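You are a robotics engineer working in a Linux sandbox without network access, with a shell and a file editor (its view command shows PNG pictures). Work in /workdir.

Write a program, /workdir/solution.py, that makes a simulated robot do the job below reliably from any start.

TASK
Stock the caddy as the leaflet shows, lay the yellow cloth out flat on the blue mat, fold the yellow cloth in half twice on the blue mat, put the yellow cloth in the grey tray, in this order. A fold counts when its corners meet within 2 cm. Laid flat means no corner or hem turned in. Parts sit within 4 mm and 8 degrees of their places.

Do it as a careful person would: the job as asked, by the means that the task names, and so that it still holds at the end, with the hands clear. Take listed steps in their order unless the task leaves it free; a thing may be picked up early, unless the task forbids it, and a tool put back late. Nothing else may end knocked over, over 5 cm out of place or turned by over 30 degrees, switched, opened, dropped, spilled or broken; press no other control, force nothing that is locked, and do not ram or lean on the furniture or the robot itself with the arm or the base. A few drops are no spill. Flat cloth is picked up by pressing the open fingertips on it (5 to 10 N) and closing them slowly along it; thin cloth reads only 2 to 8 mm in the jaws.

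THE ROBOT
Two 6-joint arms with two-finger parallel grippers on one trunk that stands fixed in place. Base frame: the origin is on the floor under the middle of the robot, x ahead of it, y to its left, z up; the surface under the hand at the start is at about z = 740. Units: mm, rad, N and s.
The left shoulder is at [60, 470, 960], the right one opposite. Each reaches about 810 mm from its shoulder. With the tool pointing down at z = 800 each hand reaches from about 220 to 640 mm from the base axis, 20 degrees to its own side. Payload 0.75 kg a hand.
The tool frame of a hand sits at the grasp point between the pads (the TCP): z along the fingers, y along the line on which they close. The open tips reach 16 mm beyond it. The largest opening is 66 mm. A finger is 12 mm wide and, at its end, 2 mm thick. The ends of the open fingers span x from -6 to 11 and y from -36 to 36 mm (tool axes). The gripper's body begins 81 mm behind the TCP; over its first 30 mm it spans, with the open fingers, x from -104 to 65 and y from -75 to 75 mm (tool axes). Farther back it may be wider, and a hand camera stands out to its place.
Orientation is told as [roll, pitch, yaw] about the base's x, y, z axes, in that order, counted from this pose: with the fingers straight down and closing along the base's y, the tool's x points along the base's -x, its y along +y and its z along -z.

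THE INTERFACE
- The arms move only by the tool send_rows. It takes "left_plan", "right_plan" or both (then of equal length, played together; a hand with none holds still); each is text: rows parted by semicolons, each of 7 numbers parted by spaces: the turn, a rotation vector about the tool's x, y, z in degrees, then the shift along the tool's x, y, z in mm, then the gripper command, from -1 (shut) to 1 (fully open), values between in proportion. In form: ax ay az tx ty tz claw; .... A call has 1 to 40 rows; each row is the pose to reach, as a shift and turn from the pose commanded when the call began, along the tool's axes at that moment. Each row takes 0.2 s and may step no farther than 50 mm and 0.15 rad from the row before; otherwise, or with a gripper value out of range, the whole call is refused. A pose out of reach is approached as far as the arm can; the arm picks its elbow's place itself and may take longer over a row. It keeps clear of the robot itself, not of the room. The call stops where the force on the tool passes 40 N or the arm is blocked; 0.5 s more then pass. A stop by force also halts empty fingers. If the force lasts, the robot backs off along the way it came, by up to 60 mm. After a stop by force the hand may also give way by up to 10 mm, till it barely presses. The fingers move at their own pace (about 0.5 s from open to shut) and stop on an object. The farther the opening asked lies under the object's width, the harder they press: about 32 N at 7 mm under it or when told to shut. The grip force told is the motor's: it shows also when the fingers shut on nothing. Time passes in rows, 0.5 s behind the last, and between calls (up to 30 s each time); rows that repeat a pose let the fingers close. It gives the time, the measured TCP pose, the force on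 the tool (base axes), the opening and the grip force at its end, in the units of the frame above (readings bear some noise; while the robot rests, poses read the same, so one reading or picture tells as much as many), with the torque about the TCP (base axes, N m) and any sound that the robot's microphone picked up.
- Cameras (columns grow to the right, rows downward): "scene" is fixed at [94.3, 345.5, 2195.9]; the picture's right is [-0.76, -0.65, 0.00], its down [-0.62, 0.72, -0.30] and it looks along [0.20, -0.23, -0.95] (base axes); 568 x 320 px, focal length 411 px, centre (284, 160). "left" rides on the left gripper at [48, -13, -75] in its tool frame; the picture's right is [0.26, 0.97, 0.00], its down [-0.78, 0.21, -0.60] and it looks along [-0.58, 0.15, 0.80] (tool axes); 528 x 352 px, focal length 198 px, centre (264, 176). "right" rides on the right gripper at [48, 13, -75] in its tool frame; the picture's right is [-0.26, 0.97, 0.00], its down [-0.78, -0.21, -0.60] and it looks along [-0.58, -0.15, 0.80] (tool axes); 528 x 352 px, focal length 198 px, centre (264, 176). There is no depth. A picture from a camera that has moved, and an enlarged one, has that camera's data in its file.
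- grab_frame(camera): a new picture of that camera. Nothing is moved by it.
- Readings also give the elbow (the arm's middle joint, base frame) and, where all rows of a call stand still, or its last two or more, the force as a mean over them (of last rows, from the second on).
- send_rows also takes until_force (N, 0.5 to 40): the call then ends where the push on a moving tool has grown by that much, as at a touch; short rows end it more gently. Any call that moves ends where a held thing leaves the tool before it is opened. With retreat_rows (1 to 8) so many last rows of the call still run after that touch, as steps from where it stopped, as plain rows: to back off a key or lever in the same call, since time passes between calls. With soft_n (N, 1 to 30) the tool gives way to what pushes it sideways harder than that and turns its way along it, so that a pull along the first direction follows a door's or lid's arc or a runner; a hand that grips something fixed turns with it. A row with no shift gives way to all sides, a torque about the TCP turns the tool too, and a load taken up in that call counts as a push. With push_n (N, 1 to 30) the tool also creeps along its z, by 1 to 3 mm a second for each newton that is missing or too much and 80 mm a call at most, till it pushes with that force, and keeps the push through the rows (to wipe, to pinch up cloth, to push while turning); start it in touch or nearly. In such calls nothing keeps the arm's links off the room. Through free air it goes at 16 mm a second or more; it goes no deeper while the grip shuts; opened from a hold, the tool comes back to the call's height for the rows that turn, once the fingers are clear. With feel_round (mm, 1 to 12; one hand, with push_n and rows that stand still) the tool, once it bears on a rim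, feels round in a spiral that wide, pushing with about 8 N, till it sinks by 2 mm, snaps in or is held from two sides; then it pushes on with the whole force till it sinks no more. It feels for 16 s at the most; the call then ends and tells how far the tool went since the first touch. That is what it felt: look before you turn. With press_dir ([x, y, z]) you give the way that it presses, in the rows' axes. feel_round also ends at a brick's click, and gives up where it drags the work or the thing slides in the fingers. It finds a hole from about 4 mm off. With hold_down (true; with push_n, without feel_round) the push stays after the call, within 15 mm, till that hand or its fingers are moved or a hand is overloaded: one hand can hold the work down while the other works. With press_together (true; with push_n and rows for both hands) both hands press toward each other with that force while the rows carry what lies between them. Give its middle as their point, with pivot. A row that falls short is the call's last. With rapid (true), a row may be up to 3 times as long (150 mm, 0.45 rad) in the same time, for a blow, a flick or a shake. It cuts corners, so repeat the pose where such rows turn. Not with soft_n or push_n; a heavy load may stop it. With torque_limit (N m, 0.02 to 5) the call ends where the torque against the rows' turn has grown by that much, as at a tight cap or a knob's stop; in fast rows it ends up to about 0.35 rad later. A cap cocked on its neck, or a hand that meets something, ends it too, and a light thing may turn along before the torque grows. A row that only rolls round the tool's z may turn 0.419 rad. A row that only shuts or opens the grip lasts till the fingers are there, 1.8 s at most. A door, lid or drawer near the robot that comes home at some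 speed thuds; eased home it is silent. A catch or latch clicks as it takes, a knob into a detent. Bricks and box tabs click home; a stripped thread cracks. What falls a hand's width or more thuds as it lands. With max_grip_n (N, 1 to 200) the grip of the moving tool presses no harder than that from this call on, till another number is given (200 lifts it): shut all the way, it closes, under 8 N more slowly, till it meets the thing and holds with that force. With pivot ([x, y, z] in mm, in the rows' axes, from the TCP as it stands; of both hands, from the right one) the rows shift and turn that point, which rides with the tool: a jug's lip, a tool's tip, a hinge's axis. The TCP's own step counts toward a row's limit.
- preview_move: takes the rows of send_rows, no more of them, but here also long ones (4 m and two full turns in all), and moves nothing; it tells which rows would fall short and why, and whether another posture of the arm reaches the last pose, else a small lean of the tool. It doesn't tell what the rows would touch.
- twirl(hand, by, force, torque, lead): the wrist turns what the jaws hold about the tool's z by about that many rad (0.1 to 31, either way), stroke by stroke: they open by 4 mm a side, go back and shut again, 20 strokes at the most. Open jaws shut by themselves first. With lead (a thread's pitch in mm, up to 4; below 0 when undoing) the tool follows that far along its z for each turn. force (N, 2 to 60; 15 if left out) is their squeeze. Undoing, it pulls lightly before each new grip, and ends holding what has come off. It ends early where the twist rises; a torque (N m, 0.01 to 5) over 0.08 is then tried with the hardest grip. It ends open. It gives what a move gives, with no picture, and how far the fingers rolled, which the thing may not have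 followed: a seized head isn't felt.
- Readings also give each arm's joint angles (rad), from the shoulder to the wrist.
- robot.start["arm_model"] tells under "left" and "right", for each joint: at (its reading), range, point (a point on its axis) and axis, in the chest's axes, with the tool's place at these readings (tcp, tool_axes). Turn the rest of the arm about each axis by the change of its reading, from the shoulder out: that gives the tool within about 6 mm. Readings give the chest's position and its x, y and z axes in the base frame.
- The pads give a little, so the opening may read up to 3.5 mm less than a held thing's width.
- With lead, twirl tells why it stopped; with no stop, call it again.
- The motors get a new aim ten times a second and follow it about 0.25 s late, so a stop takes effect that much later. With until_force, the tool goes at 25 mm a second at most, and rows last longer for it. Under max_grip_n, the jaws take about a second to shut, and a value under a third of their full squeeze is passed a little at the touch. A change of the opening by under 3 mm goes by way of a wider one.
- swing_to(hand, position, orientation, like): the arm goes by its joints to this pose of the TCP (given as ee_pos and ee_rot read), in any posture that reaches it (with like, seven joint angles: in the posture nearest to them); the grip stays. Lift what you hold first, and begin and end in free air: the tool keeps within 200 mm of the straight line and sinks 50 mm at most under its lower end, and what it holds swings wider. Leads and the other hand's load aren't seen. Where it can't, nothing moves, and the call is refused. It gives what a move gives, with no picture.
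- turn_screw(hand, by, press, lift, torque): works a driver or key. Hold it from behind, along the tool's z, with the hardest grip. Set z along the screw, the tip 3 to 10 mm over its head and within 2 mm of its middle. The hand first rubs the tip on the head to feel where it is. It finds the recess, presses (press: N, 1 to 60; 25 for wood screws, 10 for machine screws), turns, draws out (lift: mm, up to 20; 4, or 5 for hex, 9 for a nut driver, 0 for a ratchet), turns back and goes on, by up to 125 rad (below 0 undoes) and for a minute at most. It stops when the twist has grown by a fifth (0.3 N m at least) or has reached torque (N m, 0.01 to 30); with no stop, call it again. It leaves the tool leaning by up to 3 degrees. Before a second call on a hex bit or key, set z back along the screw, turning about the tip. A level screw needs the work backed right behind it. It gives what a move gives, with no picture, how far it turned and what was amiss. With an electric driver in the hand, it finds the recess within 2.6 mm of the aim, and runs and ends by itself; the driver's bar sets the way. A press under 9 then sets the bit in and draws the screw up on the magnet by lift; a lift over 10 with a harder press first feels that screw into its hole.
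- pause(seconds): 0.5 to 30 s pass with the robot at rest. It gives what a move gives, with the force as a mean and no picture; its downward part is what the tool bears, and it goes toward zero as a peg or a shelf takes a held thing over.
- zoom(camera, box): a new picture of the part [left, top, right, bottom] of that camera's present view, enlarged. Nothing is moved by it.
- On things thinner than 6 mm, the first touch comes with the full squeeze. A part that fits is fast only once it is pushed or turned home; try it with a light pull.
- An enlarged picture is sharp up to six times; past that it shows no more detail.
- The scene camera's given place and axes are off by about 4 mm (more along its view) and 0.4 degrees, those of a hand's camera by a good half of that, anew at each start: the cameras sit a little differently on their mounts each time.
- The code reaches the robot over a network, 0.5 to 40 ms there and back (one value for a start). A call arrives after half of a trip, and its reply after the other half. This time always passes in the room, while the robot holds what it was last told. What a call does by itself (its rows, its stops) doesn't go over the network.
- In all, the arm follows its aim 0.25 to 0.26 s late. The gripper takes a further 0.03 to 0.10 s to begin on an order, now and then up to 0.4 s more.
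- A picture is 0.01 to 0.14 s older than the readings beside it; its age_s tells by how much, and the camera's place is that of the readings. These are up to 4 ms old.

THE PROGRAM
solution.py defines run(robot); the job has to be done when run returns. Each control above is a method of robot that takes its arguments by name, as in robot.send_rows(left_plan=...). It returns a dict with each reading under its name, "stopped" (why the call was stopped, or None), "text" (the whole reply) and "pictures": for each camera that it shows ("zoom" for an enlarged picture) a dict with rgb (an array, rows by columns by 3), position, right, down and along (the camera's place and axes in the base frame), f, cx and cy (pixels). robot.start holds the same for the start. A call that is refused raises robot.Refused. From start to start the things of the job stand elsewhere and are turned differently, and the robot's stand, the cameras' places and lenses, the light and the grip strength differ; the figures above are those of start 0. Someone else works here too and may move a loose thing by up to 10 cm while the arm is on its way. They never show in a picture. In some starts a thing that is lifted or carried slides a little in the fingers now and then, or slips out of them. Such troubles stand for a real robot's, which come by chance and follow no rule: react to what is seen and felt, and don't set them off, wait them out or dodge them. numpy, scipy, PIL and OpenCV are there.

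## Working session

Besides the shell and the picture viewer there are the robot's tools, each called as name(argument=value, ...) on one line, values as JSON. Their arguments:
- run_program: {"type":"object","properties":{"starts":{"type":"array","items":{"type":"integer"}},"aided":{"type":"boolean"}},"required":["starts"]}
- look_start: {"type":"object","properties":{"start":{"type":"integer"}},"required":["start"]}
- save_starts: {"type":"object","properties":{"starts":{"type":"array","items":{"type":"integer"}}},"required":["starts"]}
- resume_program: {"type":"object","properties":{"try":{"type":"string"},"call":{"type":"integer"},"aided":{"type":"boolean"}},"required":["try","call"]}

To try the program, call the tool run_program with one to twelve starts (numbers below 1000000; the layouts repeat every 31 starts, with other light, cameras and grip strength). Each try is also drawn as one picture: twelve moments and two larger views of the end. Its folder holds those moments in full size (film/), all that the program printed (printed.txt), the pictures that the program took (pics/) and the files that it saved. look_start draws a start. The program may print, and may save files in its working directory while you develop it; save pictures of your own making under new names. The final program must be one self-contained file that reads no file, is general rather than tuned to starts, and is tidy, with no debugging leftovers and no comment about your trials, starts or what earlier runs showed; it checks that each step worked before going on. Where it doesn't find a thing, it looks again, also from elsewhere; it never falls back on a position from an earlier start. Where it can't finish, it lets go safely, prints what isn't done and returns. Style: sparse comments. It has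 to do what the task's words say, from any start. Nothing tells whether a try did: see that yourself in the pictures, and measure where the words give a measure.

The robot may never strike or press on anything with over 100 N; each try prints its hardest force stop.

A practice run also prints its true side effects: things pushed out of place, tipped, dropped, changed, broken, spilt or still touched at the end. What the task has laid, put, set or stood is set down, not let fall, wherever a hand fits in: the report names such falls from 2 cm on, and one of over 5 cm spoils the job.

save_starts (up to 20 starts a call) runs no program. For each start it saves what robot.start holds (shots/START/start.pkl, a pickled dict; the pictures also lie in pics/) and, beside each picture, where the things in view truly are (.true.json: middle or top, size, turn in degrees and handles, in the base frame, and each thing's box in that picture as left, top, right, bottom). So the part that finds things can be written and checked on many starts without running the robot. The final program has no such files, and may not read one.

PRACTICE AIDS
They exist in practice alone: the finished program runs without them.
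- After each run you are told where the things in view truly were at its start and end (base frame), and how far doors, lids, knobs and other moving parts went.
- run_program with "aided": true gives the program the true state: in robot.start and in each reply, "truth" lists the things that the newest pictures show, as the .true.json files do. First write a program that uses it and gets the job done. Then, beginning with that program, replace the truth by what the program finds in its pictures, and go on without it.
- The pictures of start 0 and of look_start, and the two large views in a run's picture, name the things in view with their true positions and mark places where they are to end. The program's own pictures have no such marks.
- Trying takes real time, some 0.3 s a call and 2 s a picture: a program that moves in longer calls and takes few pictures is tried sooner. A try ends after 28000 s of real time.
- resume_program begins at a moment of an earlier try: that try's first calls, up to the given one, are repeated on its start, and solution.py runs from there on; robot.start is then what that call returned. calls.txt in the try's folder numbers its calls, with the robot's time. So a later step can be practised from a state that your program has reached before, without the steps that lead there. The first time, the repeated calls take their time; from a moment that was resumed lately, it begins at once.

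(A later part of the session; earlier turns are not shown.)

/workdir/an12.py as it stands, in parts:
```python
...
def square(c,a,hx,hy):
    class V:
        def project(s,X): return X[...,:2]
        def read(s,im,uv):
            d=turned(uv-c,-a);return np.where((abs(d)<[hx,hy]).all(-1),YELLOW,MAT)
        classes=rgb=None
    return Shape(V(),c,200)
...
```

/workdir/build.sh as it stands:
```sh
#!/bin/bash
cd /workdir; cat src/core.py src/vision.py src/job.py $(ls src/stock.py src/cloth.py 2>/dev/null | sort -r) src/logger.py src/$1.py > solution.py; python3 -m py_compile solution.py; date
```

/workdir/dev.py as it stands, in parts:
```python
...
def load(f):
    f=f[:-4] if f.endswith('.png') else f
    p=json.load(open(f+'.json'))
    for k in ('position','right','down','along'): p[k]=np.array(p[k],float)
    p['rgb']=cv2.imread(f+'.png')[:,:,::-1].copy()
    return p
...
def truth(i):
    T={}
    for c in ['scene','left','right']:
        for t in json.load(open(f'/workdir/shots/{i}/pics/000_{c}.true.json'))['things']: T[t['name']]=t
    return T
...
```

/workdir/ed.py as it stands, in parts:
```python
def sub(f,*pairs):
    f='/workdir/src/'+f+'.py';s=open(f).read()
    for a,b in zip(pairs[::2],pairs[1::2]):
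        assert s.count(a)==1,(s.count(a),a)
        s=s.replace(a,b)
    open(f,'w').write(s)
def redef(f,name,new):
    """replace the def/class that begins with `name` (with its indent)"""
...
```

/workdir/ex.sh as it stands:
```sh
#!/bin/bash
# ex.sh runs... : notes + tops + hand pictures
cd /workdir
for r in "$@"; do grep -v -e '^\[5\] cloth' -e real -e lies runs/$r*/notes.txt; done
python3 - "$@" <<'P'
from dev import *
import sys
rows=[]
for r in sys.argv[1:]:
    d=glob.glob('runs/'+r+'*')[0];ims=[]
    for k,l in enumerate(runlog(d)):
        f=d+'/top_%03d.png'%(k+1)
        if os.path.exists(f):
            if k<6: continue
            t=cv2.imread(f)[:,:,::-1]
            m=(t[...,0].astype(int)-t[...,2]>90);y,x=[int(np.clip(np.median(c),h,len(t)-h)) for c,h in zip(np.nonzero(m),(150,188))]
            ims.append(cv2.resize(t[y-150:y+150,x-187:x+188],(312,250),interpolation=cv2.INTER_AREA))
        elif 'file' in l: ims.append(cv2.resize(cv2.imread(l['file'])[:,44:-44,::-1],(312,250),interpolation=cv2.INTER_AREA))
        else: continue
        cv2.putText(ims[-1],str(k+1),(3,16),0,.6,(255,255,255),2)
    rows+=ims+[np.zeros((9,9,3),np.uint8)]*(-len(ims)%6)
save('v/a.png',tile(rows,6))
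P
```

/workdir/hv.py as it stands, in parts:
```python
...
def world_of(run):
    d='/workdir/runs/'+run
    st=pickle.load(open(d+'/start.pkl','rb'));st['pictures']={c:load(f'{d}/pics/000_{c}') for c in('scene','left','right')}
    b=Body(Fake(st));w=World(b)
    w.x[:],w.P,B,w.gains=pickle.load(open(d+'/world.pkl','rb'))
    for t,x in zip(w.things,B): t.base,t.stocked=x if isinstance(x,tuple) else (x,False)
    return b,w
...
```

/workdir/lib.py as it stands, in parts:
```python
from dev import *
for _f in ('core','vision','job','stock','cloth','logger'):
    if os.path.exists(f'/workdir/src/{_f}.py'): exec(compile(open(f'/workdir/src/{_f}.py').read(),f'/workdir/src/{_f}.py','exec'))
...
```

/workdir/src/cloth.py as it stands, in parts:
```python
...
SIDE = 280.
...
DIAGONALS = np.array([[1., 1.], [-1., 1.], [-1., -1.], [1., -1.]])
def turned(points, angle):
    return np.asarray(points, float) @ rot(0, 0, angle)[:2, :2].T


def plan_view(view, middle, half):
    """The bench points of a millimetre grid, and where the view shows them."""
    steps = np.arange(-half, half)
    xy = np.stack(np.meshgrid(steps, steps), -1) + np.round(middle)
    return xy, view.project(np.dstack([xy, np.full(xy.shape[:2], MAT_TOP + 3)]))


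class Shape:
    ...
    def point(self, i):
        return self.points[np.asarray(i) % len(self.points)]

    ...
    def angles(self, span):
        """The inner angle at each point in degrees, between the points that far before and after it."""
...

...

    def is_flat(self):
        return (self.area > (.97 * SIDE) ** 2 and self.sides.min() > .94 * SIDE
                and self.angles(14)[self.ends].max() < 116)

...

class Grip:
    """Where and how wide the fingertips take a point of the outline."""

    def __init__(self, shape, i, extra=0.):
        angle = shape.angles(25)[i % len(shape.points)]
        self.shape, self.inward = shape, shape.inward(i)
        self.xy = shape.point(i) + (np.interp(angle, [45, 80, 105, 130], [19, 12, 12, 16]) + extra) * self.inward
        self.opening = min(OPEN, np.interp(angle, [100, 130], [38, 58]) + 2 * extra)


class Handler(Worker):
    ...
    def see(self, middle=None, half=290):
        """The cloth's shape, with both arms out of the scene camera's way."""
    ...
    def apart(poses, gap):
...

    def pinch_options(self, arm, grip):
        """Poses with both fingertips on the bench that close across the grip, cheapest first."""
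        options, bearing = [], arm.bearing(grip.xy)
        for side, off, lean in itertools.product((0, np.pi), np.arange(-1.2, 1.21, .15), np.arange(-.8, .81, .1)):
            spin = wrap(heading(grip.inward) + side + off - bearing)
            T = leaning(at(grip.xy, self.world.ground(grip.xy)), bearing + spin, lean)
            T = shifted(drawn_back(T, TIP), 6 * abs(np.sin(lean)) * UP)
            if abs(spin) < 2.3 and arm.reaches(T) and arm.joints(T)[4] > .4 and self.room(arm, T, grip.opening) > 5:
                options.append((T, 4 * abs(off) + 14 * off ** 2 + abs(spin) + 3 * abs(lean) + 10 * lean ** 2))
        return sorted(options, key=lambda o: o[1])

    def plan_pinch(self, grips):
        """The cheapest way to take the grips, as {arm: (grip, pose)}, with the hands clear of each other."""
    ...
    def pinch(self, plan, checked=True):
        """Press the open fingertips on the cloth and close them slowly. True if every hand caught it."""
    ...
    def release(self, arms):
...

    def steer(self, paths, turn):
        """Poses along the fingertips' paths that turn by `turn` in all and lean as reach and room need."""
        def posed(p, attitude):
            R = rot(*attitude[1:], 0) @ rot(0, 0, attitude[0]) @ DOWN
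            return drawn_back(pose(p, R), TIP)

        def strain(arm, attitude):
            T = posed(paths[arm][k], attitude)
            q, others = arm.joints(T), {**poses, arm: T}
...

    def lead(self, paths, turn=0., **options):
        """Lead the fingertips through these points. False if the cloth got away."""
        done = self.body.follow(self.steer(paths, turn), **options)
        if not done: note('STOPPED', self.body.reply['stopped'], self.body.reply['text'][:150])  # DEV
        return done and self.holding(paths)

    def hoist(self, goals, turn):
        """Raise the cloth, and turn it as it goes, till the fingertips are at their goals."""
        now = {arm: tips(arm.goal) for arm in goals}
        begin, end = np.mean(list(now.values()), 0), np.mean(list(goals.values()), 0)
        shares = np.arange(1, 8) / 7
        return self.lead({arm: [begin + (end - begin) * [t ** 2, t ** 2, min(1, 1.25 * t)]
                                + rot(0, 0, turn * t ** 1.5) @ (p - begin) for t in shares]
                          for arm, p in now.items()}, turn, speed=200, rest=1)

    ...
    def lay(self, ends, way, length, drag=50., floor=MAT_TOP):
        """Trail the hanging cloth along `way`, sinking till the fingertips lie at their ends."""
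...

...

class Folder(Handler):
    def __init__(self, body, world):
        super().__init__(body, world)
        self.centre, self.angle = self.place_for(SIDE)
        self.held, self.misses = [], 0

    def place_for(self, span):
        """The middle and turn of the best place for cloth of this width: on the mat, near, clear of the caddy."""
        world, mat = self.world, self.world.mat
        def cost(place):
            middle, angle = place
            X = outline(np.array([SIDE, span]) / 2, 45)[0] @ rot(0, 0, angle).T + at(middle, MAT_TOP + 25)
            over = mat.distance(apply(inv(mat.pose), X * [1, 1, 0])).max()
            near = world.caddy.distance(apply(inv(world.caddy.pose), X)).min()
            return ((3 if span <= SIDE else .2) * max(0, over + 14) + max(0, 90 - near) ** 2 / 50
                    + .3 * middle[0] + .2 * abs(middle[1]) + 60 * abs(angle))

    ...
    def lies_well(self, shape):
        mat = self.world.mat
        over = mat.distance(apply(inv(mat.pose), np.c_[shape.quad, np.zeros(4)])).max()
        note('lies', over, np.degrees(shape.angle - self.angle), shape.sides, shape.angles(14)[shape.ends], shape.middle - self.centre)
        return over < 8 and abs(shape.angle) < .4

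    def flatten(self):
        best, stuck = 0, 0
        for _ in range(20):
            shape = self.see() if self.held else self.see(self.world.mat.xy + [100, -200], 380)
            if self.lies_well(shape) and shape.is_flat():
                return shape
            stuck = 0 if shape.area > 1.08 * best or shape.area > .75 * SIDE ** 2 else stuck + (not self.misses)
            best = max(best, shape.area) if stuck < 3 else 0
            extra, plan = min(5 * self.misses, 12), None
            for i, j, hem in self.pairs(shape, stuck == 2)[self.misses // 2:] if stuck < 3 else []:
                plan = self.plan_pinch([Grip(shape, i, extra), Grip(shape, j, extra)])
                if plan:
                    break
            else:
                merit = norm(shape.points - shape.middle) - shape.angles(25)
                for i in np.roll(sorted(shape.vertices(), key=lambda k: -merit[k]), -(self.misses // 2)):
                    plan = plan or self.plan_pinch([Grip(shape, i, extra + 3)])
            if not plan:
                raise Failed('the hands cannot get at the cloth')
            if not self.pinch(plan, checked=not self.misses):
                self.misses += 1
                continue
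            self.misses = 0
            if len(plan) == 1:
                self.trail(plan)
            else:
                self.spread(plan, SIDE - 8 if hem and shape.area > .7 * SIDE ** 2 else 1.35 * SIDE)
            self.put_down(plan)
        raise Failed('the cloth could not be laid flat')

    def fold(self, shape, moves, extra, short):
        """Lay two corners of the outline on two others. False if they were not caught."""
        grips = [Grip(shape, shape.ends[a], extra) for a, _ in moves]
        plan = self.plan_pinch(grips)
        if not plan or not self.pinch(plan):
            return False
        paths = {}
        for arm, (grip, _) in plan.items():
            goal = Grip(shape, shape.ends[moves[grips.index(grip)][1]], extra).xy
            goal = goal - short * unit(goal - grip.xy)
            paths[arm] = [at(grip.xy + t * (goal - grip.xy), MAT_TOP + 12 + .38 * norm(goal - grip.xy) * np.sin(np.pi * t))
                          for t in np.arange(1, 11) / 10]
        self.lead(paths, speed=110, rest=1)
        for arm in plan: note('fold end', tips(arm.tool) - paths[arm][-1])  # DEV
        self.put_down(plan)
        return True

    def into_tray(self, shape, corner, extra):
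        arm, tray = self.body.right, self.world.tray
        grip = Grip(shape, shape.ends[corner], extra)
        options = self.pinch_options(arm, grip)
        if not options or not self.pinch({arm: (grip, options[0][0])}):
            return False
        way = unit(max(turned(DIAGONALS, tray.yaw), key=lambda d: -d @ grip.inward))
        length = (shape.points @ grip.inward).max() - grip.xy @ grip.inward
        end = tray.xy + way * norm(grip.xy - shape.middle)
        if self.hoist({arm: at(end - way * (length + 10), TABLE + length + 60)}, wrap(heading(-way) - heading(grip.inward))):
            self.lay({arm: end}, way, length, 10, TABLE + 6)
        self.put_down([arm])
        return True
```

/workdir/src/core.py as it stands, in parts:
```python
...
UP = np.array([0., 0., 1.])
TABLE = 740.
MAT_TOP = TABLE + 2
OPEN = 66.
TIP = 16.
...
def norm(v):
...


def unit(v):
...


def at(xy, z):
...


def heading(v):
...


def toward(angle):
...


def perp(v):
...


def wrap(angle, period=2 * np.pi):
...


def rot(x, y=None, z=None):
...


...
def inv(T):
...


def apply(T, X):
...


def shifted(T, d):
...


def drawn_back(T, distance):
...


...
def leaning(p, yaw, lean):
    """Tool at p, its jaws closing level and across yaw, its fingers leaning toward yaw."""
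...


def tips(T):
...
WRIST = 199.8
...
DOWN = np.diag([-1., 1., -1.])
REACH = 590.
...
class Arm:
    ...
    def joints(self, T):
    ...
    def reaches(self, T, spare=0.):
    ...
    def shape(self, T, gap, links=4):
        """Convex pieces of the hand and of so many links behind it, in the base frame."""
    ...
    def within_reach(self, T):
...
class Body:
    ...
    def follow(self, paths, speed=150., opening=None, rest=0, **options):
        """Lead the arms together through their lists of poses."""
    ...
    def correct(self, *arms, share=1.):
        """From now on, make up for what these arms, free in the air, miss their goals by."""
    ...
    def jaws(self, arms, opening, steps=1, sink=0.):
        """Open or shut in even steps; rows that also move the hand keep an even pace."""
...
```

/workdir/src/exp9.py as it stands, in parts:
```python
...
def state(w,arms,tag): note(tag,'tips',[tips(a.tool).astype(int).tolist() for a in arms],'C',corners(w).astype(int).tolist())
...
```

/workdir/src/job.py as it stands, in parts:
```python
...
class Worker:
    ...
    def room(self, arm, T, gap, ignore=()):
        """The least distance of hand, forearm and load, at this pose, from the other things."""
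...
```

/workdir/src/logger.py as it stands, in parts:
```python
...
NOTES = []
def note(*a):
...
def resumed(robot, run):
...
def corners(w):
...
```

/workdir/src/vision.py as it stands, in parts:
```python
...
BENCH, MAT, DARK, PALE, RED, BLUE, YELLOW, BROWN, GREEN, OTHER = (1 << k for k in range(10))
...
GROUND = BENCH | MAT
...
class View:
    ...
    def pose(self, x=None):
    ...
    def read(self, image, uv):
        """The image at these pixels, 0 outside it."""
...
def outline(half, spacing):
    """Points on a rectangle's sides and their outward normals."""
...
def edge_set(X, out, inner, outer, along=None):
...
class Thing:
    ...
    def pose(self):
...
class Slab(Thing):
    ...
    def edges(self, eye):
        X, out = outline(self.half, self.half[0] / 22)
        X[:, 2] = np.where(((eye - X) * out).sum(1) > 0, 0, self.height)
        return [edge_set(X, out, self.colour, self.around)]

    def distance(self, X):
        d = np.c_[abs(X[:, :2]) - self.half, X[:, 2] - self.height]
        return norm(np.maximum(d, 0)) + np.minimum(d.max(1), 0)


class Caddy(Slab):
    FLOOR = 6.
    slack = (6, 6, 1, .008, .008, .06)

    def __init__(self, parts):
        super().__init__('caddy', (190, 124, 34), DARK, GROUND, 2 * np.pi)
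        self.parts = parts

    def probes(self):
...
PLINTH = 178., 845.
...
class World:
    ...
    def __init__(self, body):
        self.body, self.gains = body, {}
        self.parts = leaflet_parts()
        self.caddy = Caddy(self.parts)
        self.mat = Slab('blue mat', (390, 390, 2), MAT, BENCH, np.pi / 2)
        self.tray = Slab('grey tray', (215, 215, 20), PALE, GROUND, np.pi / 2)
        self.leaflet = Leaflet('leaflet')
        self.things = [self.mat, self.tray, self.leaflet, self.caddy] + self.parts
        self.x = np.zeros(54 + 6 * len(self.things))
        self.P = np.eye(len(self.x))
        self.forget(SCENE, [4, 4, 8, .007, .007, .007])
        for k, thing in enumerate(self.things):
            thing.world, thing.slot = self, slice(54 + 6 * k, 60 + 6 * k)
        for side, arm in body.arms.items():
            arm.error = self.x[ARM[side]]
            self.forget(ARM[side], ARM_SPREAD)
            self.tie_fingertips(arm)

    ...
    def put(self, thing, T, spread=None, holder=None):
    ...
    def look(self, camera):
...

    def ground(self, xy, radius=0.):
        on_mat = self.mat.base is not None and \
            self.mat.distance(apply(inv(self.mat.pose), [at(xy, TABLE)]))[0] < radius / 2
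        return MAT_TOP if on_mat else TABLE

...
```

```bash
cd /workdir && ./ex.sh 027 029; ls runs; ls runs/029_start19 runs/029_start19/film; python3 -c "
import json;d=json.load(open('shots/19/pics/000_scene.true.json'));print([t for t in d['things'] if t['name'] in ('yellow cloth','grey tray')]);print({k:v for k,v in d.items() if k!='things'})"
```

```text
[3] variant 1
[5] plan 0.67 [('left', [255.0, 41.0], 0, 0, 28), ('right', [267.0, -222.0], 2, 0, 28)]
[8] press left [0.02 0.21 2.57] [-2.1  4.8 10.7] 4.57
[8] press right [ 0.59 -1.23 -0.01] [-1.1 -0.8 11.2] 1.99
[10] pinched [1.1, 1.9]
[10] up tips [[254, 38, 766], [266, -221, 763]] C [[245, 46, 775], [515, 50, 744], [525, -225, 748], [261, -228, 774]]
[10] steer room [28, 48] apart inf short [0, 0] end [[0, -18, -1], [0, 0, 0]]
[11] hang tips [[253, -68, 1032], [420, -269, 1033]] C [[240, -65, 1039], [243, -73, 789], [411, -281, 783], [420, -277, 1044]]
[11] steer room [60, 60] apart inf short [0, 0] end [[0, -5, -1], [0, 4, -1]]
[12] apex tips [[382, 34, 881], [545, -163, 880]] C [[369, 35, 890], [271, -45, 755], [439, -257, 747], [545, -172, 890]]
[14] steer room [57, 60] apart inf short [0, 0] end [[0, -2, -1], [0, 1, -1]]
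[15] near tips [[303, -30, 794], [471, -226, 791]] C [[291, -29, 803], [271, -45, 755], [440, -257, 747], [470, -234, 802]]
[17] aim [-6.37 -3.58]
[17] aim [-13.47  -5.71]
[17] steer room [35, 60] apart inf short [0, 0] end [[0, -2, -1], [0, 1, -1]]
[18] laid tips [[282, -47, 751], [441, -245, 749]] C [[271, -45, 760], [268, -43, 749], [429, -261, 743], [440, -254, 760]]
[19] open tips [[283, -48, 750], [442, -244, 749]] C [[270, -42, 752], [266, -41, 745], [430, -262, 744], [440, -257, 760]]
[22] cloth [[ 271  -42  752] [ 268  -43  751] [ 429 -263  743] [ 441 -262  745]] 0.51 762.00 area 198.95 [278   3 272  12]
[24] cloth [[ 271  -42  752] [ 268  -43  751] [ 429 -263  743] [ 441 -262  745]] 0.51 762.00 area 198.99 [278   3 272  12]
[3] variant 1
[5] plan 6.28 [('left', [376.0, 3.0], 0, 5, 40), ('right', [303.0, -56.0], -8, 22, 40)]
[10] press left [ 1.74 -0.29  2.34] [-0.4  3.3  9.5] 4.34
[10] press right [1.19 6.05 1.66] [-3.  -3.7 11.2] 3.56
[12] pinched [2.2, 1.9]
[12] up tips [[370, 0, 764], [297, -60, 762]] C [[280, -57, 754], [266, -50, 749], [415, -244, 743], [428, -242, 744]]
[12] steer room [60, 24] apart 34.37 short [0, 0] end [[0, -19, 5], [9, 9, -18]]
[13] hang tips [[311, -40, 1000], [310, -138, 998]] C [[297, -150, 992], [283, -156, 996], [318, -162, 774], [318, -137, 761]]
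[13] steer room [60, 60] apart 34.34 short [0, 0] end [[0, -36, 5], [1, 6, -18]]
[14] apex tips [[473, -45, 859], [470, -131, 859]] C [[459, -146, 851], [445, -156, 854], [319, -158, 745], [335, -146, 743]]
[16] steer room [50, 60] apart 34.55 short [0, 0] end [[0, -33, 5], [0, 6, -18]]
[17] near tips [[385, -49, 786], [389, -131, 783]] C [[379, -147, 774], [365, -157, 774], [321, -157, 745], [335, -146, 743]]
[19] aim [0. 0.]
[19] aim [-17.82   7.15]
[19] steer room [21, 60] apart 31.55 short [0, 0] end [[-4, -31, 3], [3, 6, -16]]
[20] laid tips [[384, -48, 751], [368, -124, 749]] C [[356, -136, 745], [342, -146, 746], [319, -153, 745], [333, -142, 743]]
[21] open tips [[384, -47, 747], [371, -124, 751]] C [[341, -137, 744], [328, -142, 744], [308, -151, 746], [323, -141, 742]]
[24] cloth [[ 337 -139  747] [ 326 -142  747] [ 305 -151  745] [ 321 -140  743]] 0.29 771.00 area 148.80 [16 11 22 19]
002_start3
003_start10
003_start13
003_start17
004_start17
004_start19
004_start7
005_start16
006_start16
006_start19
007_start19
008_start19
009_start18
010_start0
010_start18
010_start6
011_start0
011_start18
011_start6
012_start0
012_start1
012_start18
012_start2
012_start3
012_start4
012_start5
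012_start7
012_start8
012_start9
013_start11
013_start16
013_start19
014_start19
015_start19
016_start19
017_start19
018_start19
019_start19
020_start19
021_start19
022_start19
023_start19
024_start19
025_start19
026_start19
027_start19
028_start19
029_start19
runs/029_start19:
calls.txt
film
film.png
log.pkl
notes.txt
pics
printed.txt
solution.py
start.pkl
top_005.png
top_024.png

runs/029_start19/film:
00_277s.png
01_277s.png
02_304s.png
03_304s.png
04_304s.png
05_304s.png
06_326s.png
07_326s.png
08_326s.png
09_326s.png
10_326s.png
11_326s.png
[{'name': 'yellow cloth', 'centre': [579.0, -457.0, 755.0], 'corners': [[499.0, -497.0, 746.0], [599.0, -540.0, 755.0], [687.0, -372.0, 741.0], [578.0, -362.0, 768.0]], 'top_z': 793.0, 'own_corners': [[561.0, -506.0, 741.0], [599.0, -540.0, 755.0], [650.0, -356.0, 741.0], [531.0, -438.0, 741.0]], 'lies_open': 0.26, 'box': [272, 58, 324, 90]}, {'name': 'grey tray', 'centre': [358.0, -425.0, 750.0], 'size': [215.0, 215.0, 20.0], 'yaw': -90.0, 'tilt': 0, 'foot_top_z': [740.0, 760.0], 'box': [304, 77, 366, 141]}]
{'time_s': 0.0}
```

View /workdir/v/a.png

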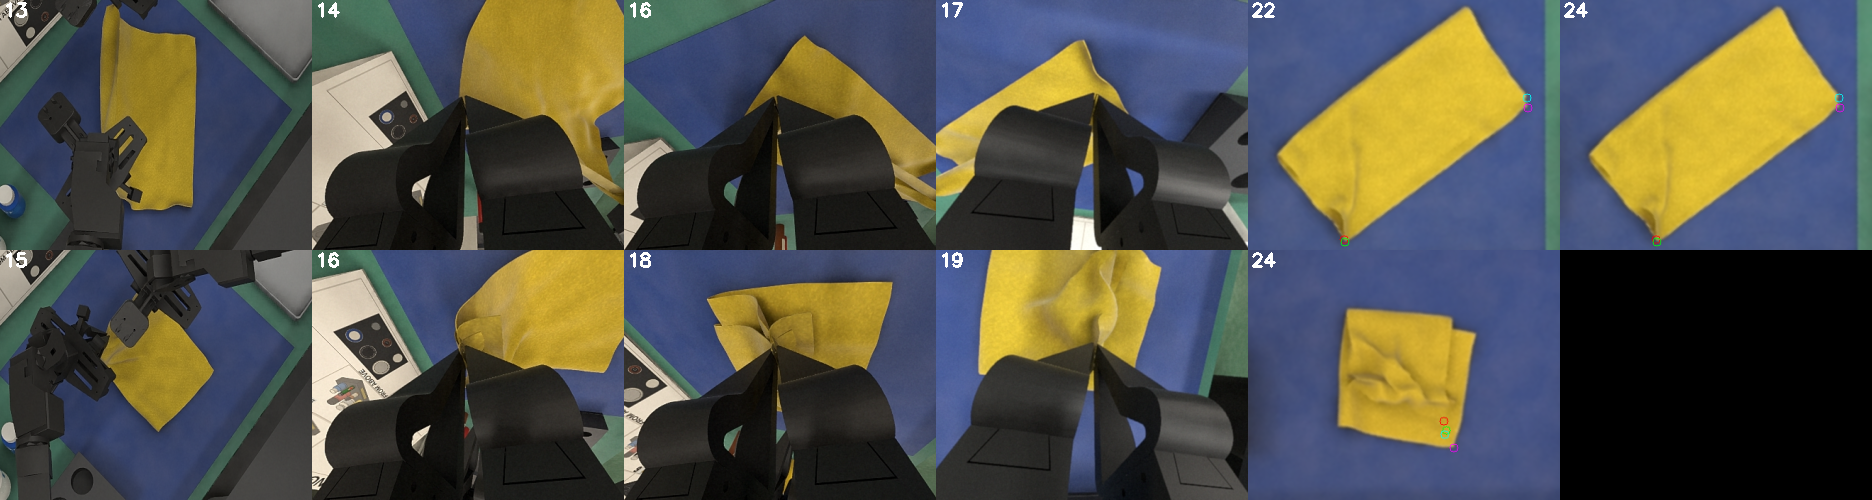

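```bash
cd /workdir && cat ed.py && python3 - <<'P'
from dev import *
for i in range(20):
    T=truth(i);m=np.array(T['blue mat'].get('top',T['blue mat'].get('centre')))[:2]
    g=lambda n:[t for k,t in T.items() if n in k][0]
    c=g('caddy');t=g('tray');h=g('cloth')
    print(i,m,'caddy',(np.array(c.get('centre',c.get('top')))[:2]-m),c['yaw'],'tray',np.array(t['centre'])[:2]-m,t['yaw'],'heap',np.array(h['centre'])[:2]-m,h['lies_open'])
P
```

```text
def sub(f,*pairs):
    f='/workdir/src/'+f+'.py';s=open(f).read()
    for a,b in zip(pairs[::2],pairs[1::2]):
        assert s.count(a)==1,(s.count(a),a)
        s=s.replace(a,b)
    open(f,'w').write(s)
def redef(f,name,new):
    """replace the def/class that begins with `name` (with its indent)"""
    f='/workdir/src/'+f+'.py';L=open(f).read().split('\n')
    k=[i for i,l in enumerate(L) if l.startswith(name)];assert len(k)==1,(name,k)
    i=k[0];ind=len(name)-len(name.lstrip());j=i+1
    while j<len(L) and (not L[j].strip() or len(L[j])-len(L[j].lstrip())>ind): j+=1
    while not L[j-1].strip(): j-=1
    L[i:j]=new.strip('\n').split('\n') if new else []
    open(f,'w').write('\n'.join(L))Traceback (most recent call last):
  File "<stdin>", line 6, in <module>
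KeyError: 'centre'
```

```bash
cd /workdir && python3 - <<'P'
from dev import *
for i in range(20):
    T=truth(i);m=np.array(T['blue mat'].get('top',T['blue mat'].get('centre')))[:2]
    g=lambda n:([t for k,t in T.items() if k==n]+[t for k,t in T.items() if n in k]+[dict(centre=[0,0],yaw=0,lies_open=0)])[0]
    P=lambda c:(np.array(c.get('centre',c.get('top')))[:2]-m).astype(int)
    c=g('caddy');t=g('grey tray');h=g('yellow cloth')
    print(i,m,'caddy',P(c),c['yaw'],'tray',P(t),t['yaw'],'heap',P(h),h['lies_open'])
P
```

```text
0 [425.  60.] caddy [-88 332] -90.0 tray [ -67 -335] -90.0 heap [ 177 -324] 0.27
1 [475. -40.] caddy [-106  363] -94.0 tray [ -67 -335] -90.0 heap [ 164 -337] 0.28
2 [425. -90.] caddy [-96 421] 68.0 tray [ -67 -335] -90.0 heap [ 205 -365] 0.25
3 [425.  10.] caddy [-62 341] -80.0 tray [ -67 -335] -90.0 heap [ 179 -392] 0.25
4 [425.  10.] caddy [-51 327] 165.0 tray [ -67 -335] -90.0 heap [ 198 -319] 0.27
5 [425.  10.] caddy [-58 426] 53.0 tray [ -67 -335] -90.0 heap [ 166 -350] 0.26
6 [425. -40.] caddy [-41 355] 178.0 tray [ -67 -335] -90.0 heap [ 199 -371] 0.31
7 [475. -40.] caddy [-116  356] -87.0 tray [ -67 -335] -90.0 heap [ 156 -374] 0.27
8 [425.  60.] caddy [-89 416] 92.0 tray [ -67 -335] -90.0 heap [ 178 -348] 0.27
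9 [475. -40.] caddy [-74 331] -92.0 tray [ -67 -335] -90.0 heap [ 170 -361] 0.28
10 [425. -40.] caddy [-49 228] 84.0 tray [ -67 -335] -90.0 heap [ 192 -345] 0.27
11 [475. -40.] caddy [-84 404] 171.0 tray [ -67 -335] -90.0 heap [ 147 -343] 0.27
12 [475. -40.] caddy [-67 212] 61.0 tray [ -67 -335] -90.0 heap [ 166 -330] 0.28
13 [425.  60.] caddy [-65 259] 120.0 tray [ -67 -335] -90.0 heap [ 183 -312] 0.26
14 [425. -40.] caddy [-90 457] 80.0 tray [ -67 -335] -90.0 heap [ 188 -343] 0.27
15 [425.  10.] caddy [-67 307] -68.0 tray [ -67 -335] -90.0 heap [ 174 -339] 0.22
16 [425. -90.] caddy [-108  341] -75.0 tray [ -67 -335] -90.0 heap [ 208 -357] 0.27
17 [425. -90.] caddy [-68 228] -87.0 tray [-425   90] 0 heap [ 195 -380] 0.26
18 [425.  10.] caddy [-17 440] -71.0 tray [ -67 -335] -90.0 heap [ 174 -368] 0.27
19 [425. -90.] caddy [-68 283] -90.0 tray [ -67 -335] -90.0 heap [ 154 -367] 0.26
```

```bash
cd /workdir
sed -i 's#$(ls src/stock.py src/cloth.py 2>/dev/null | sort -r)#src/stock.py src/cloth.py src/fold.py#' build.sh
sed -i "s/'cloth','logger'/'cloth','fold','logger'/" lib.py
python3 - <<'P'
from ed import *
sub('vision','class Caddy(Slab):','''class Tray(Slab):
    FLOOR = 4.

    def __init__(self):
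        super().__init__('grey tray', (215, 215, 20), PALE, GROUND, np.pi / 2)

    def distance(self, X):
        hollow = np.minimum((self.half - 3 - abs(X[:, :2])).min(1), X[:, 2] - self.FLOOR)
        return np.maximum(super().distance(X), hollow)


class Caddy(Slab):''',"self.tray = Slab('grey tray', (215, 215, 20), PALE, GROUND, np.pi / 2)","self.tray = Tray()",
'''        return [edge_set(X, out, self.colour, self.around)]
''','''        return [edge_set(X, out, self.colour, self.around)]

    def beyond(self, xy):
        """How far these points lie outside the outline; below 0 within it."""
        return (abs((xy - self.xy) @ self.pose[:2, :2]) - self.half).max(-1)
''')
redef('vision','    def ground','''
    def ground(self, xy):
        for slab, top in ((self.tray, TABLE + Tray.FLOOR), (self.mat, MAT_TOP)):
            if slab.base is not None and slab.beyond(xy) < 0:
                return top
        return TABLE
''')
redef('cloth','class Grip','''
class Grip:
    """Where and how wide the fingertips take the cloth; they close across `inward`."""

    def __init__(self, shape, xy, inward, opening):
        self.shape, self.xy, self.inward, self.opening = shape, xy, inward, opening
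''')
redef('cloth','    def fold','');redef('cloth','    def into_tray','')
sub('cloth','''    def is_flat(self):''','''    def grip(self, i, extra=0.):
        angle, inward = self.angles(25)[i], self.inward(i)
        inset = np.interp(angle, [45, 80, 105, 130], [19, 12, 12, 16]) + extra
        opening = min(OPEN, np.interp(angle, [100, 130], [38, 58]) + 2 * extra)
        return Grip(self, self.point(i) + inset * inward, inward, opening)

    def is_flat(self):''','Grip(shape, i, extra), Grip(shape, j, extra)','shape.grip(i, extra), shape.grip(j, extra)','Grip(shape, i, extra + 3)','shape.grip(i, extra + 3)',
'class Folder(Handler)','class Spreader(Handler)',
'''        mat = self.world.mat
        over = mat.distance(apply(inv(mat.pose), np.c_[shape.quad, np.zeros(4)])).max()
''','''        over = self.world.mat.beyond(shape.quad).max()
''','over = mat.distance(apply(inv(mat.pose), X * [1, 1, 0])).max()','over = mat.beyond(X[:, :2]).max()',
'''            T = leaning(at(grip.xy, self.world.ground(grip.xy)), bearing + spin, lean)
            T = shifted(drawn_back(T, TIP), 6 * abs(np.sin(lean)) * UP)
''','''            T = self.touching(grip.xy, bearing + spin, lean)
''','''    def pinch_options(self''','''    def touching(self, xy, yaw, lean):
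        return drawn_back(leaning(at(xy, self.world.ground(xy) + 6 * abs(np.sin(lean))), yaw, lean), TIP)

    def pinch_options(self''')
redef('cloth','    def steer','''
    def steer(self, paths, turn, upright):
        """Poses along the fingertips' paths that turn by `turn` in all and lean as reach and room need."""
        def posed(p, attitude):
            R = rot(0, 0, turned_by) @ rot(*attitude[1:], 0) @ rot(0, 0, attitude[0]) @ DOWN
            return drawn_back(pose(p, R), TIP)

        def strain(arm, attitude):
            T = posed(paths[arm][k], attitude)
            q, others = arm.joints(T), {**poses, arm: T}
            excess = [(norm(drawn_back(T, WRIST)[:3, 3] - arm.shoulder) - REACH + 8) / 2, 20 * (.5 - q[4]),
                      20 * (q[4] - 1.9), 20 * (abs(q[3]) - 1.3), 20 * (abs(q[5]) - 2.6), (22 - self.room(arm, T, 20)) / 3,
                      (30 - self.apart(others, 20)) / 4 if len(paths) > 1 else 0]
            return (np.square(np.maximum(excess, 0)).sum() + 4 * norm(attitude - wanted[arm]) ** 2
                    + 8 * norm(attitude - before[arm]) ** 2)

        attitudes, ways = {}, {arm: [] for arm in paths}
        for arm in paths:
            lean = unit(np.cross(-UP, arm.goal[:3, 2])) * np.arccos(np.clip(-arm.goal[2, 2], -1, 1))
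            attitudes[arm] = np.array([heading(rot(-lean) @ arm.goal[:3, 1]) - np.pi / 2, *lean[:2]])
        wanted = {arm: attitude * [1, not upright, not upright] for arm, attitude in attitudes.items()}
        count = len(next(iter(paths.values())))
        for k in range(count):
            turned_by, before = turn * (k + 1) / count, dict(attitudes)
            poses = {arm: posed(paths[arm][k], attitudes[arm]) for arm in paths}
            for step, arm in itertools.product((.24, .16, .1, .06, .03), paths):
                attitudes[arm] = min(attitudes[arm] + step * np.r_[np.zeros((1, 3)), np.eye(3), -np.eye(3)],
                                     key=lambda attitude: strain(arm, attitude))
                poses[arm] = posed(paths[arm][k], attitudes[arm])
            for arm in paths:
                ways[arm].append(arm.within_reach(poses[arm]))
        note('steer room', [int(min(self.room(a, T, 20) for T in w)) for a, w in ways.items()], 'apart', min(self.apart(dict(zip(ways, Ts)), 20) for Ts in zip(*ways.values())) if len(ways) > 1 else '', 'short', [int(max(norm(tips(T) - p) for T, p in zip(w, paths[a]))) for a, w in ways.items()], 'end', [np.degrees(a - wanted[arm]).astype(int).tolist() for arm, a in attitudes.items()])
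        return ways
''')
sub('cloth','def lead(self, paths, turn=0., **options)','def lead(self, paths, turn=0., upright=True, **options)','self.steer(paths, turn)','self.steer(paths, turn, upright)',
'def hoist(self, goals, turn)','def hoist(self, goals, turn, upright=True)','for arm, p in now.items()}, turn, speed=200','for arm, p in now.items()}, turn, upright, speed=200')
s=open('src/cloth.py').read().rstrip()+'\n';open('src/cloth.py','w').write(s)
open('src/logger.py','a').write('''def state(w,arms,tag): note(tag,'tips',[tips(a.tool).round().astype(int).tolist() for a in arms],'C',corners(w).round().astype(int).tolist())
PAR = {}
''')
P
cat > src/fold.py <<'E'


# ---------------------------------------------------------------- folding

HALF = 141.


class Folder(Spreader):
    def site(self, width, wrists, turn_cost):
        """The middle and turn for a fold on the mat, clear of the caddy, where these wrist places are in reach."""
        world = self.world
        steps = np.arange(-120, 121, 8)
        middles = np.stack(np.meshgrid(steps, steps), -1).reshape(-1, 1, 2) + world.mat.xy
        rim, choices = outline(np.array([HALF, width]) / 2, 45)[0][:, :2], []
        for angle in np.arange(-1, 1.01, .1):
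            xy = middles + turned(rim, angle)
            cost = (3 * np.maximum(world.mat.beyond(xy).max(1) + 22, 0) + turn_cost(angle)
                    + np.maximum(100 - world.caddy.beyond(xy).min(1), 0) ** 2 / 60)
            for arm, places in zip(self.arms, wrists(angle)):
                xy = middles + turned(places, angle)
                cost += (np.maximum(norm(xy - arm.shoulder[:2]) - 540, 0) ** 2 / 400
                         + np.maximum(PLINTH[0] + 70 - xy[..., 0], 0) ** 2 / 60
                         + np.maximum(70 - world.caddy.beyond(xy), 0) ** 2 / 100).sum(1)
            choices.append((cost.min(), middles[cost.argmin(), 0], angle))
        note('site', *min(choices, key=lambda c: c[0]))
        return min(choices, key=lambda c: c[0])[1:]

    def lying_corner(self, arm, guess, outward):
        """Where the hand's camera shows a corner of the cloth on the mat; None if it shows none."""
        view = self.world.look(arm.side)
        xy, uv = plan_view(view, guess, 65)
        classes = view.read(view.classes, uv)
        cloth = cv2.morphologyEx(np.uint8(classes == YELLOW), cv2.MORPH_OPEN, np.ones((3, 3), np.uint8))
        edge = xy[cloth * cv2.dilate(np.uint8(classes & GROUND > 0), np.ones((7, 7), np.uint8)) > 0]
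        if len(edge) < 100:
            return None
        corner = edge[(edge @ outward).argmax()]
        around = classes[abs(norm(xy - corner) - 10) < 2]
        return corner if (around & GROUND > 0).mean() > .52 and norm(corner - guess) < 55 else None

    def double(self, plan, middle, angle, length, flap, wings):
        """Let the cloth hang, trail its lower half away from the robot and lay the held half back on it.

        The held corners lie `flap` before the fingertips and `wings` beside them."""
        body, away, left = self.body, toward(angle), perp(toward(angle))
        chord = np.subtract(*(grip.xy for grip, _ in plan.values()))
        span, crease = norm(chord) - PAR.get('ease', 8), middle + HALF / 2 * away
        height, sides = length / 2 + PAR.get('slack', 14), dict(zip(plan, (left, -left)))

        def through(*track, **options):
            return self.lead({arm: [at(crease + side * span / 2 - back * away, MAT_TOP + z) for back, z in track]
                              for arm, side in sides.items()}, upright=False, **options)

        lying = length - height
        if not (self.hoist(dict.fromkeys(plan, at(crease - (lying + 40) * away, MAT_TOP + length + 30)),
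                           wrap(heading(left) - heading(chord)), False)
                and not state(self.world, plan, 'hang')  # DEV
                and through((lying + 40, length + 12), (lying - 15, length - 25), (lying - 79, length - 80),
                            (0, height), speed=120)):
            return False
        state(self.world, plan, 'apex')  # DEV
        body.correct(*plan, share=.6)
        if not through((.25 * height, .8 * height), (.45 * height, .6 * height), speed=100):
            return False
        state(self.world, plan, 'mid')  # DEV
        guesses = {arm: crease - HALF * away + side * (span / 2 + wings[arm]) for arm, side in sides.items()}
        for short, z in ((22, 38), (0, 8)):
            seen = {arm: self.lying_corner(arm, guesses[arm], side - away) for arm, side in sides.items()}
            note('seen', list(seen.values()), 'guess', np.array(list(guesses.values())).round())
            misses = [seen[arm] - guesses[arm] for arm in plan if seen[arm] is not None] or [0]
            guesses = {arm: guesses[arm] + misses[0] if seen[arm] is None else seen[arm] for arm in plan}
            a, b = (guesses[arm] + (flap + short) * away - wings[arm] * side for arm, side in sides.items())
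            spare = unit(a - b) * (norm(a - b) - np.clip(norm(a - b), span - 6, span + 4)) / 2
            if not self.lead({arm: [at(p, MAT_TOP + z)] for arm, p in zip(plan, (a - spare, b + spare))},
                             upright=False, speed=70, rest=1):
                return False
            state(self.world, plan, 'z%d' % z); note('aim', a - spare, b + spare)  # DEV
            body.correct(*plan, share=.6 * (z > 20))
        body.jaws(plan, PAR.get('open', 16), 3, sink=-1.)
        state(self.world, plan, 'open')  # DEV
        body.follow({arm: [drawn_back(arm.goal, 50)] for arm in plan}, speed=90)
        return True

    def first_fold(self, shape):
        def wrists(angle):
            end = np.sign(angle + .01)
            return [[(70, 130 * s), (-60, 130 * s), (152 * s * end, 111 * end)] for s in (1, -1)]

        grips = []
        for k in (1, 2):
            inward = unit(unit(shape.quad[k - 1] - shape.quad[k]) + unit(shape.quad[k + 1] - shape.quad[k]))
            grips.append(Grip(shape, shape.quad[k] + 9 * inward, inward, 28))
        plan = self.plan_pinch(grips)
        if not plan or not self.pinch(plan):
            return False
        state(self.world, plan, 'up')  # DEV
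        middle, angle = self.site(SIDE, wrists, lambda a: 15 * abs(a))
        return self.double(plan, middle, angle, 266, 10, dict.fromkeys(plan, 10))

    def second_fold(self, shape):
        k = min(range(4), key=lambda k: (shape.quad[k] + shape.quad[k - 1])[0] + 9 * shape.sides[k - 1])
        ends = shape.quad[k - 1], shape.quad[k]
        left, inward = unit(ends[0] - ends[1]), unit(shape.middle - np.mean(ends, 0))
        plan, deep, wing, opening = {}, PAR.get('deep', 28), PAR.get('wing', 18), PAR.get('opening', 40)
        for arm, end, side in zip(self.arms, ends, (left, -left)):
            grip = Grip(shape, end + deep * inward - wing * side, -side, opening)
            plan[arm] = grip, self.touching(grip.xy, heading(-side), PAR.get('lean', .5))
        note('plan2', [(a.reaches(T), int(self.room(a, T, opening)), g.xy.round().tolist()) for a, (g, T) in plan.items()], self.apart({a: T for a, (g, T) in plan.items()}, opening))
        if not self.pinch(plan):
            return False
        state(self.world, plan, 'up'); [self.world.look(a.side) for a in plan]  # DEV
        middle, angle = self.site(HALF, lambda a: [[(70, 152 * s), (-60, 152 * s)] for s in (1, -1)],
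                                  lambda a: 15 * abs(a - heading(inward)))
        return self.double(plan, middle, angle, 270 - deep, deep - 8, dict.fromkeys(plan, wing + 2))

    def into_tray(self, shape, corner):
        arm, body, tray = self.body.right, self.body, self.world.tray
        inward, deep = unit(shape.middle - shape.quad[corner]), PAR.get('tdeep', 44)
        grip = Grip(shape, shape.quad[corner] + deep * inward, perp(inward) if PAR.get('along', 1) else inward, PAR.get('topen', 50))
        options = self.pinch_options(arm, grip)
        if not options or not self.pinch({arm: (grip, options[0][0])}):
            return False
        state(self.world, [arm], 'up'); self.world.look(arm.side)  # DEV
        way = unit(max(turned(DIAGONALS, tray.yaw), key=lambda d: -d @ inward))
        length = 195 - deep
        end = tray.xy + way * (100 - deep)
        self.lead({arm: [at(grip.xy + .45 * length * inward, MAT_TOP + length + 45)]}, speed=100)
        state(self.world, [arm], 'hang'); self.world.look(arm.side)  # DEV
        if self.hoist({arm: at(end - way * (length + 20), TABLE + length + 50)}, wrap(heading(-way) - heading(inward))):
            self.lay({arm: end}, way, length, 20, TABLE + 6)
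        state(self.world, [arm], 'laid'); self.world.look(arm.side)  # DEV
        self.release([arm])
        return True
E
cat > src/exp10.py <<'E'
def rep(w,tag):
    C=corners(w);D=norm(C[:,None]-C)[np.triu_indices(4,1)];note('=====',tag,np.sort(D).round())
@logged
def run(robot):
    b,w,alt=resumed(robot,'013_start19');f=Folder(b,w)
    s=f.see();f.first_fold(s);s=f.see();rep(w,'fold1')
    f.second_fold(s);s=f.see();rep(w,'fold2')
    f.into_tray(s,norm(s.quad-corners(w)[:,:2].mean(0)).argmin());s=f.see(w.tray.xy,200);rep(w,'tray')
E
./build.sh exp10; python3 - <<'P'
from hv import *
b,w=world_of('013_start19')
for a in b.arms.values(): a.goal=a.tool
f=Folder(b,w)
for i in range(20):
    T=truth(i);m=np.array(T['blue mat']['top'])[:2];c=[t for k,t in T.items() if 'caddy' in k][0]
    w.put(w.mat,pose(at(m,740)));w.put(w.caddy,pose(at(c.get('centre',c.get('top')),740),rot(0,0,np.radians(c['yaw']))))
    NOTES.clear()
    f.site(SIDE,lambda a:[[(70, 130 * s), (-60, 130 * s), (152 * s * np.sign(a+.01), 111 * np.sign(a+.01))] for s in (1, -1)],lambda a:15*abs(a))
    f.site(HALF, lambda a: [[(70, 152 * s), (-60, 152 * s)] for s in (1, -1)],lambda a:15*abs(a))
    print(i,m,NOTES,f.place_for(SIDE))
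P
```

```text
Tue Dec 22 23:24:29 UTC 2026
0 [425.  60.] ['[0] site 14.39 [417.  44.] -0.30', '[0] site 0.00 [329. -36.] -0.00'] (array([385.,  20.]), np.float64(0.0))
1 [475. -40.] ['[0] site 13.18 [411. -24.] 0.20', '[0] site 0.00 [379. -56.] -0.00'] (array([435.,   0.]), np.float64(0.0))
2 [425. -90.] ['[0] site 17.64 [425. -74.] 0.50', '[0] site 0.00 [329. -98.] -0.00'] (array([385., -50.]), np.float64(0.0))
3 [425.  10.] ['[0] site 13.33 [409.  -6.] 0.20', '[0] site 0.00 [329. -86.] -0.00'] (array([385.,   0.]), np.float64(0.0))
4 [425.  10.] ['[0] site 12.99 [409.  10.] -0.20', '[0] site 0.00 [329. -86.] -0.00'] (array([385.,   0.]), np.float64(0.0))
5 [425.  10.] ['[0] site 12.73 [409.  18.] -0.20', '[0] site 0.00 [329. -86.] -0.00'] (array([385.,   0.]), np.float64(0.0))
6 [425. -40.] ['[0] site 12.89 [409. -24.] 0.20', '[0] site 0.00 [329. -96.] -0.00'] (array([385.,   0.]), np.float64(0.0))
7 [475. -40.] ['[0] site 12.90 [411. -24.] 0.20', '[0] site 0.00 [379. -56.] -0.00'] (array([435., -10.]), np.float64(0.0))
8 [425.  60.] ['[0] site 14.39 [417.  44.] -0.30', '[0] site 0.00 [329. -36.] -0.00'] (array([385.,  20.]), np.float64(0.0))
9 [475. -40.] ['[0] site 16.05 [419. -56.] 0.30', '[0] site 0.00 [379. -56.] -0.00'] (array([435., -30.]), np.float64(0.0))
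10 [425. -40.] ['[0] site 146.49 [457. -48.] -0.70', '[0] site 1.21 [ 329. -128.] -0.00'] (array([385., -80.]), np.float64(0.0))
11 [475. -40.] ['[0] site 12.89 [411. -24.] 0.20', '[0] site 0.00 [379. -56.] -0.00'] (array([435.,   0.]), np.float64(0.0))
12 [475. -40.] ['[0] site 133.31 [515. -24.] -0.50', '[0] site 11.22 [ 395. -128.] -0.00'] (array([445., -80.]), np.float64(0.0))
13 [425.  60.] ['[0] site 44.94 [433.  36.] -0.80', '[0] site 0.00 [329. -36.] -0.00'] (array([385.,  20.]), np.float64(0.0))
14 [425. -40.] ['[0] site 12.89 [409. -24.] 0.20', '[0] site 0.00 [329. -96.] -0.00'] (array([385.,   0.]), np.float64(0.0))
15 [425.  10.] ['[0] site 19.67 [425.  -6.] 0.30', '[0] site 0.00 [329. -86.] -0.00'] (array([385., -20.]), np.float64(0.0))
16 [425. -90.] ['[0] site 17.71 [425. -74.] 0.40', '[0] site 0.00 [329. -98.] -0.00'] (array([385., -80.]), np.float64(0.0))
17 [425. -90.] ['[0] site 157.92 [ 441. -130.] 1.00', '[0] site 7.38 [ 329. -178.] 0.10'] (array([ 385., -130.]), np.float64(0.0))
18 [425.  10.] ['[0] site 12.73 [409.  18.] -0.20', '[0] site 0.00 [329. -86.] -0.00'] (array([385.,   0.]), np.float64(0.0))
19 [425. -90.] ['[0] site 49.96 [ 409. -130.] 1.00', '[0] site 0.68 [ 329. -122.] -0.00'] (array([ 385., -130.]), np.float64(0.0))
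```

```bash
cd /workdir && python3 - <<'P'
from ed import *
sub('fold','''+ np.maximum(100 - world.caddy.beyond(xy).min(1), 0) ** 2 / 60)''','''+ np.maximum(100 - world.caddy.beyond(xy).min(1), 0) ** 2 / 60 + norm(middles[:, 0] - [380, -60]) / 30)''')
P
./build.sh exp10
```

```text
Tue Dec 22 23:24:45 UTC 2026
```

resume_program(try="013_start19", call=101, aided=true)

```text
start 19: the program ran to its end; ended at 357 s after 65 calls; force stops 0; side effects: none; picture: runs/030_start19/film.png
truly, at the start (base frame, mm): cleaning caddy middle [357.0, 193.0, 758.0], turned -90.0 degrees; alcohol dispenser middle [500.0, 233.0, 789.0], turned 21.0 degrees; flux remover can middle [635.0, 296.0, 802.0], turned -80.0 degrees; lacquer bottle middle [515.0, 157.0, 786.0], turned -180.0 degrees; swab tube middle [470.0, 350.0, 792.0], turned -146.0 degrees; flux bottle middle [602.0, 183.0, 790.0], turned -152.0 degrees; solder tube middle [331.0, 401.0, 780.0], turned 126.0 degrees; yellow cloth middle [579.0, -457.0, 755.0], its own corners [[561.0, -506.0, 741.0], [599.0, -540.0, 755.0], [650.0, -356.0, 741.0], [531.0, -438.0, 741.0]], 26% lying open; blue mat top [425.0, -90.0, 742.0], turned -90.0 degrees; clean tray top [358.0, -425.0, 744.0], turned -90.0 degrees; grey tray middle [358.0, -425.0, 750.0], turned -90.0 degrees
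truly, at the end (base frame, mm): cleaning caddy middle [357.0, 193.0, 758.0], turned -90.0 degrees; alcohol dispenser middle [500.0, 233.0, 789.0], turned 21.0 degrees; flux remover can middle [635.0, 296.0, 802.0], turned -80.0 degrees; lacquer bottle middle [515.0, 157.0, 786.0], turned -180.0 degrees; swab tube middle [470.0, 350.0, 792.0], turned -146.0 degrees; flux bottle middle [602.0, 183.0, 790.0], turned -152.0 degrees; solder tube middle [331.0, 401.0, 780.0], turned 126.0 degrees; yellow cloth middle [387.0, -394.0, 756.0], its own corners [[324.0, -506.0, 747.0], [326.0, -521.0, 745.0], [359.0, -299.0, 759.0], [386.0, -305.0, 755.0]], 35% lying open; blue mat top [425.0, -90.0, 742.0], turned -90.0 degrees; clean tray top [358.0, -425.0, 744.0], turned -90.0 degrees; grey tray middle [358.0, -425.0, 750.0], turned -90.0 degrees
```

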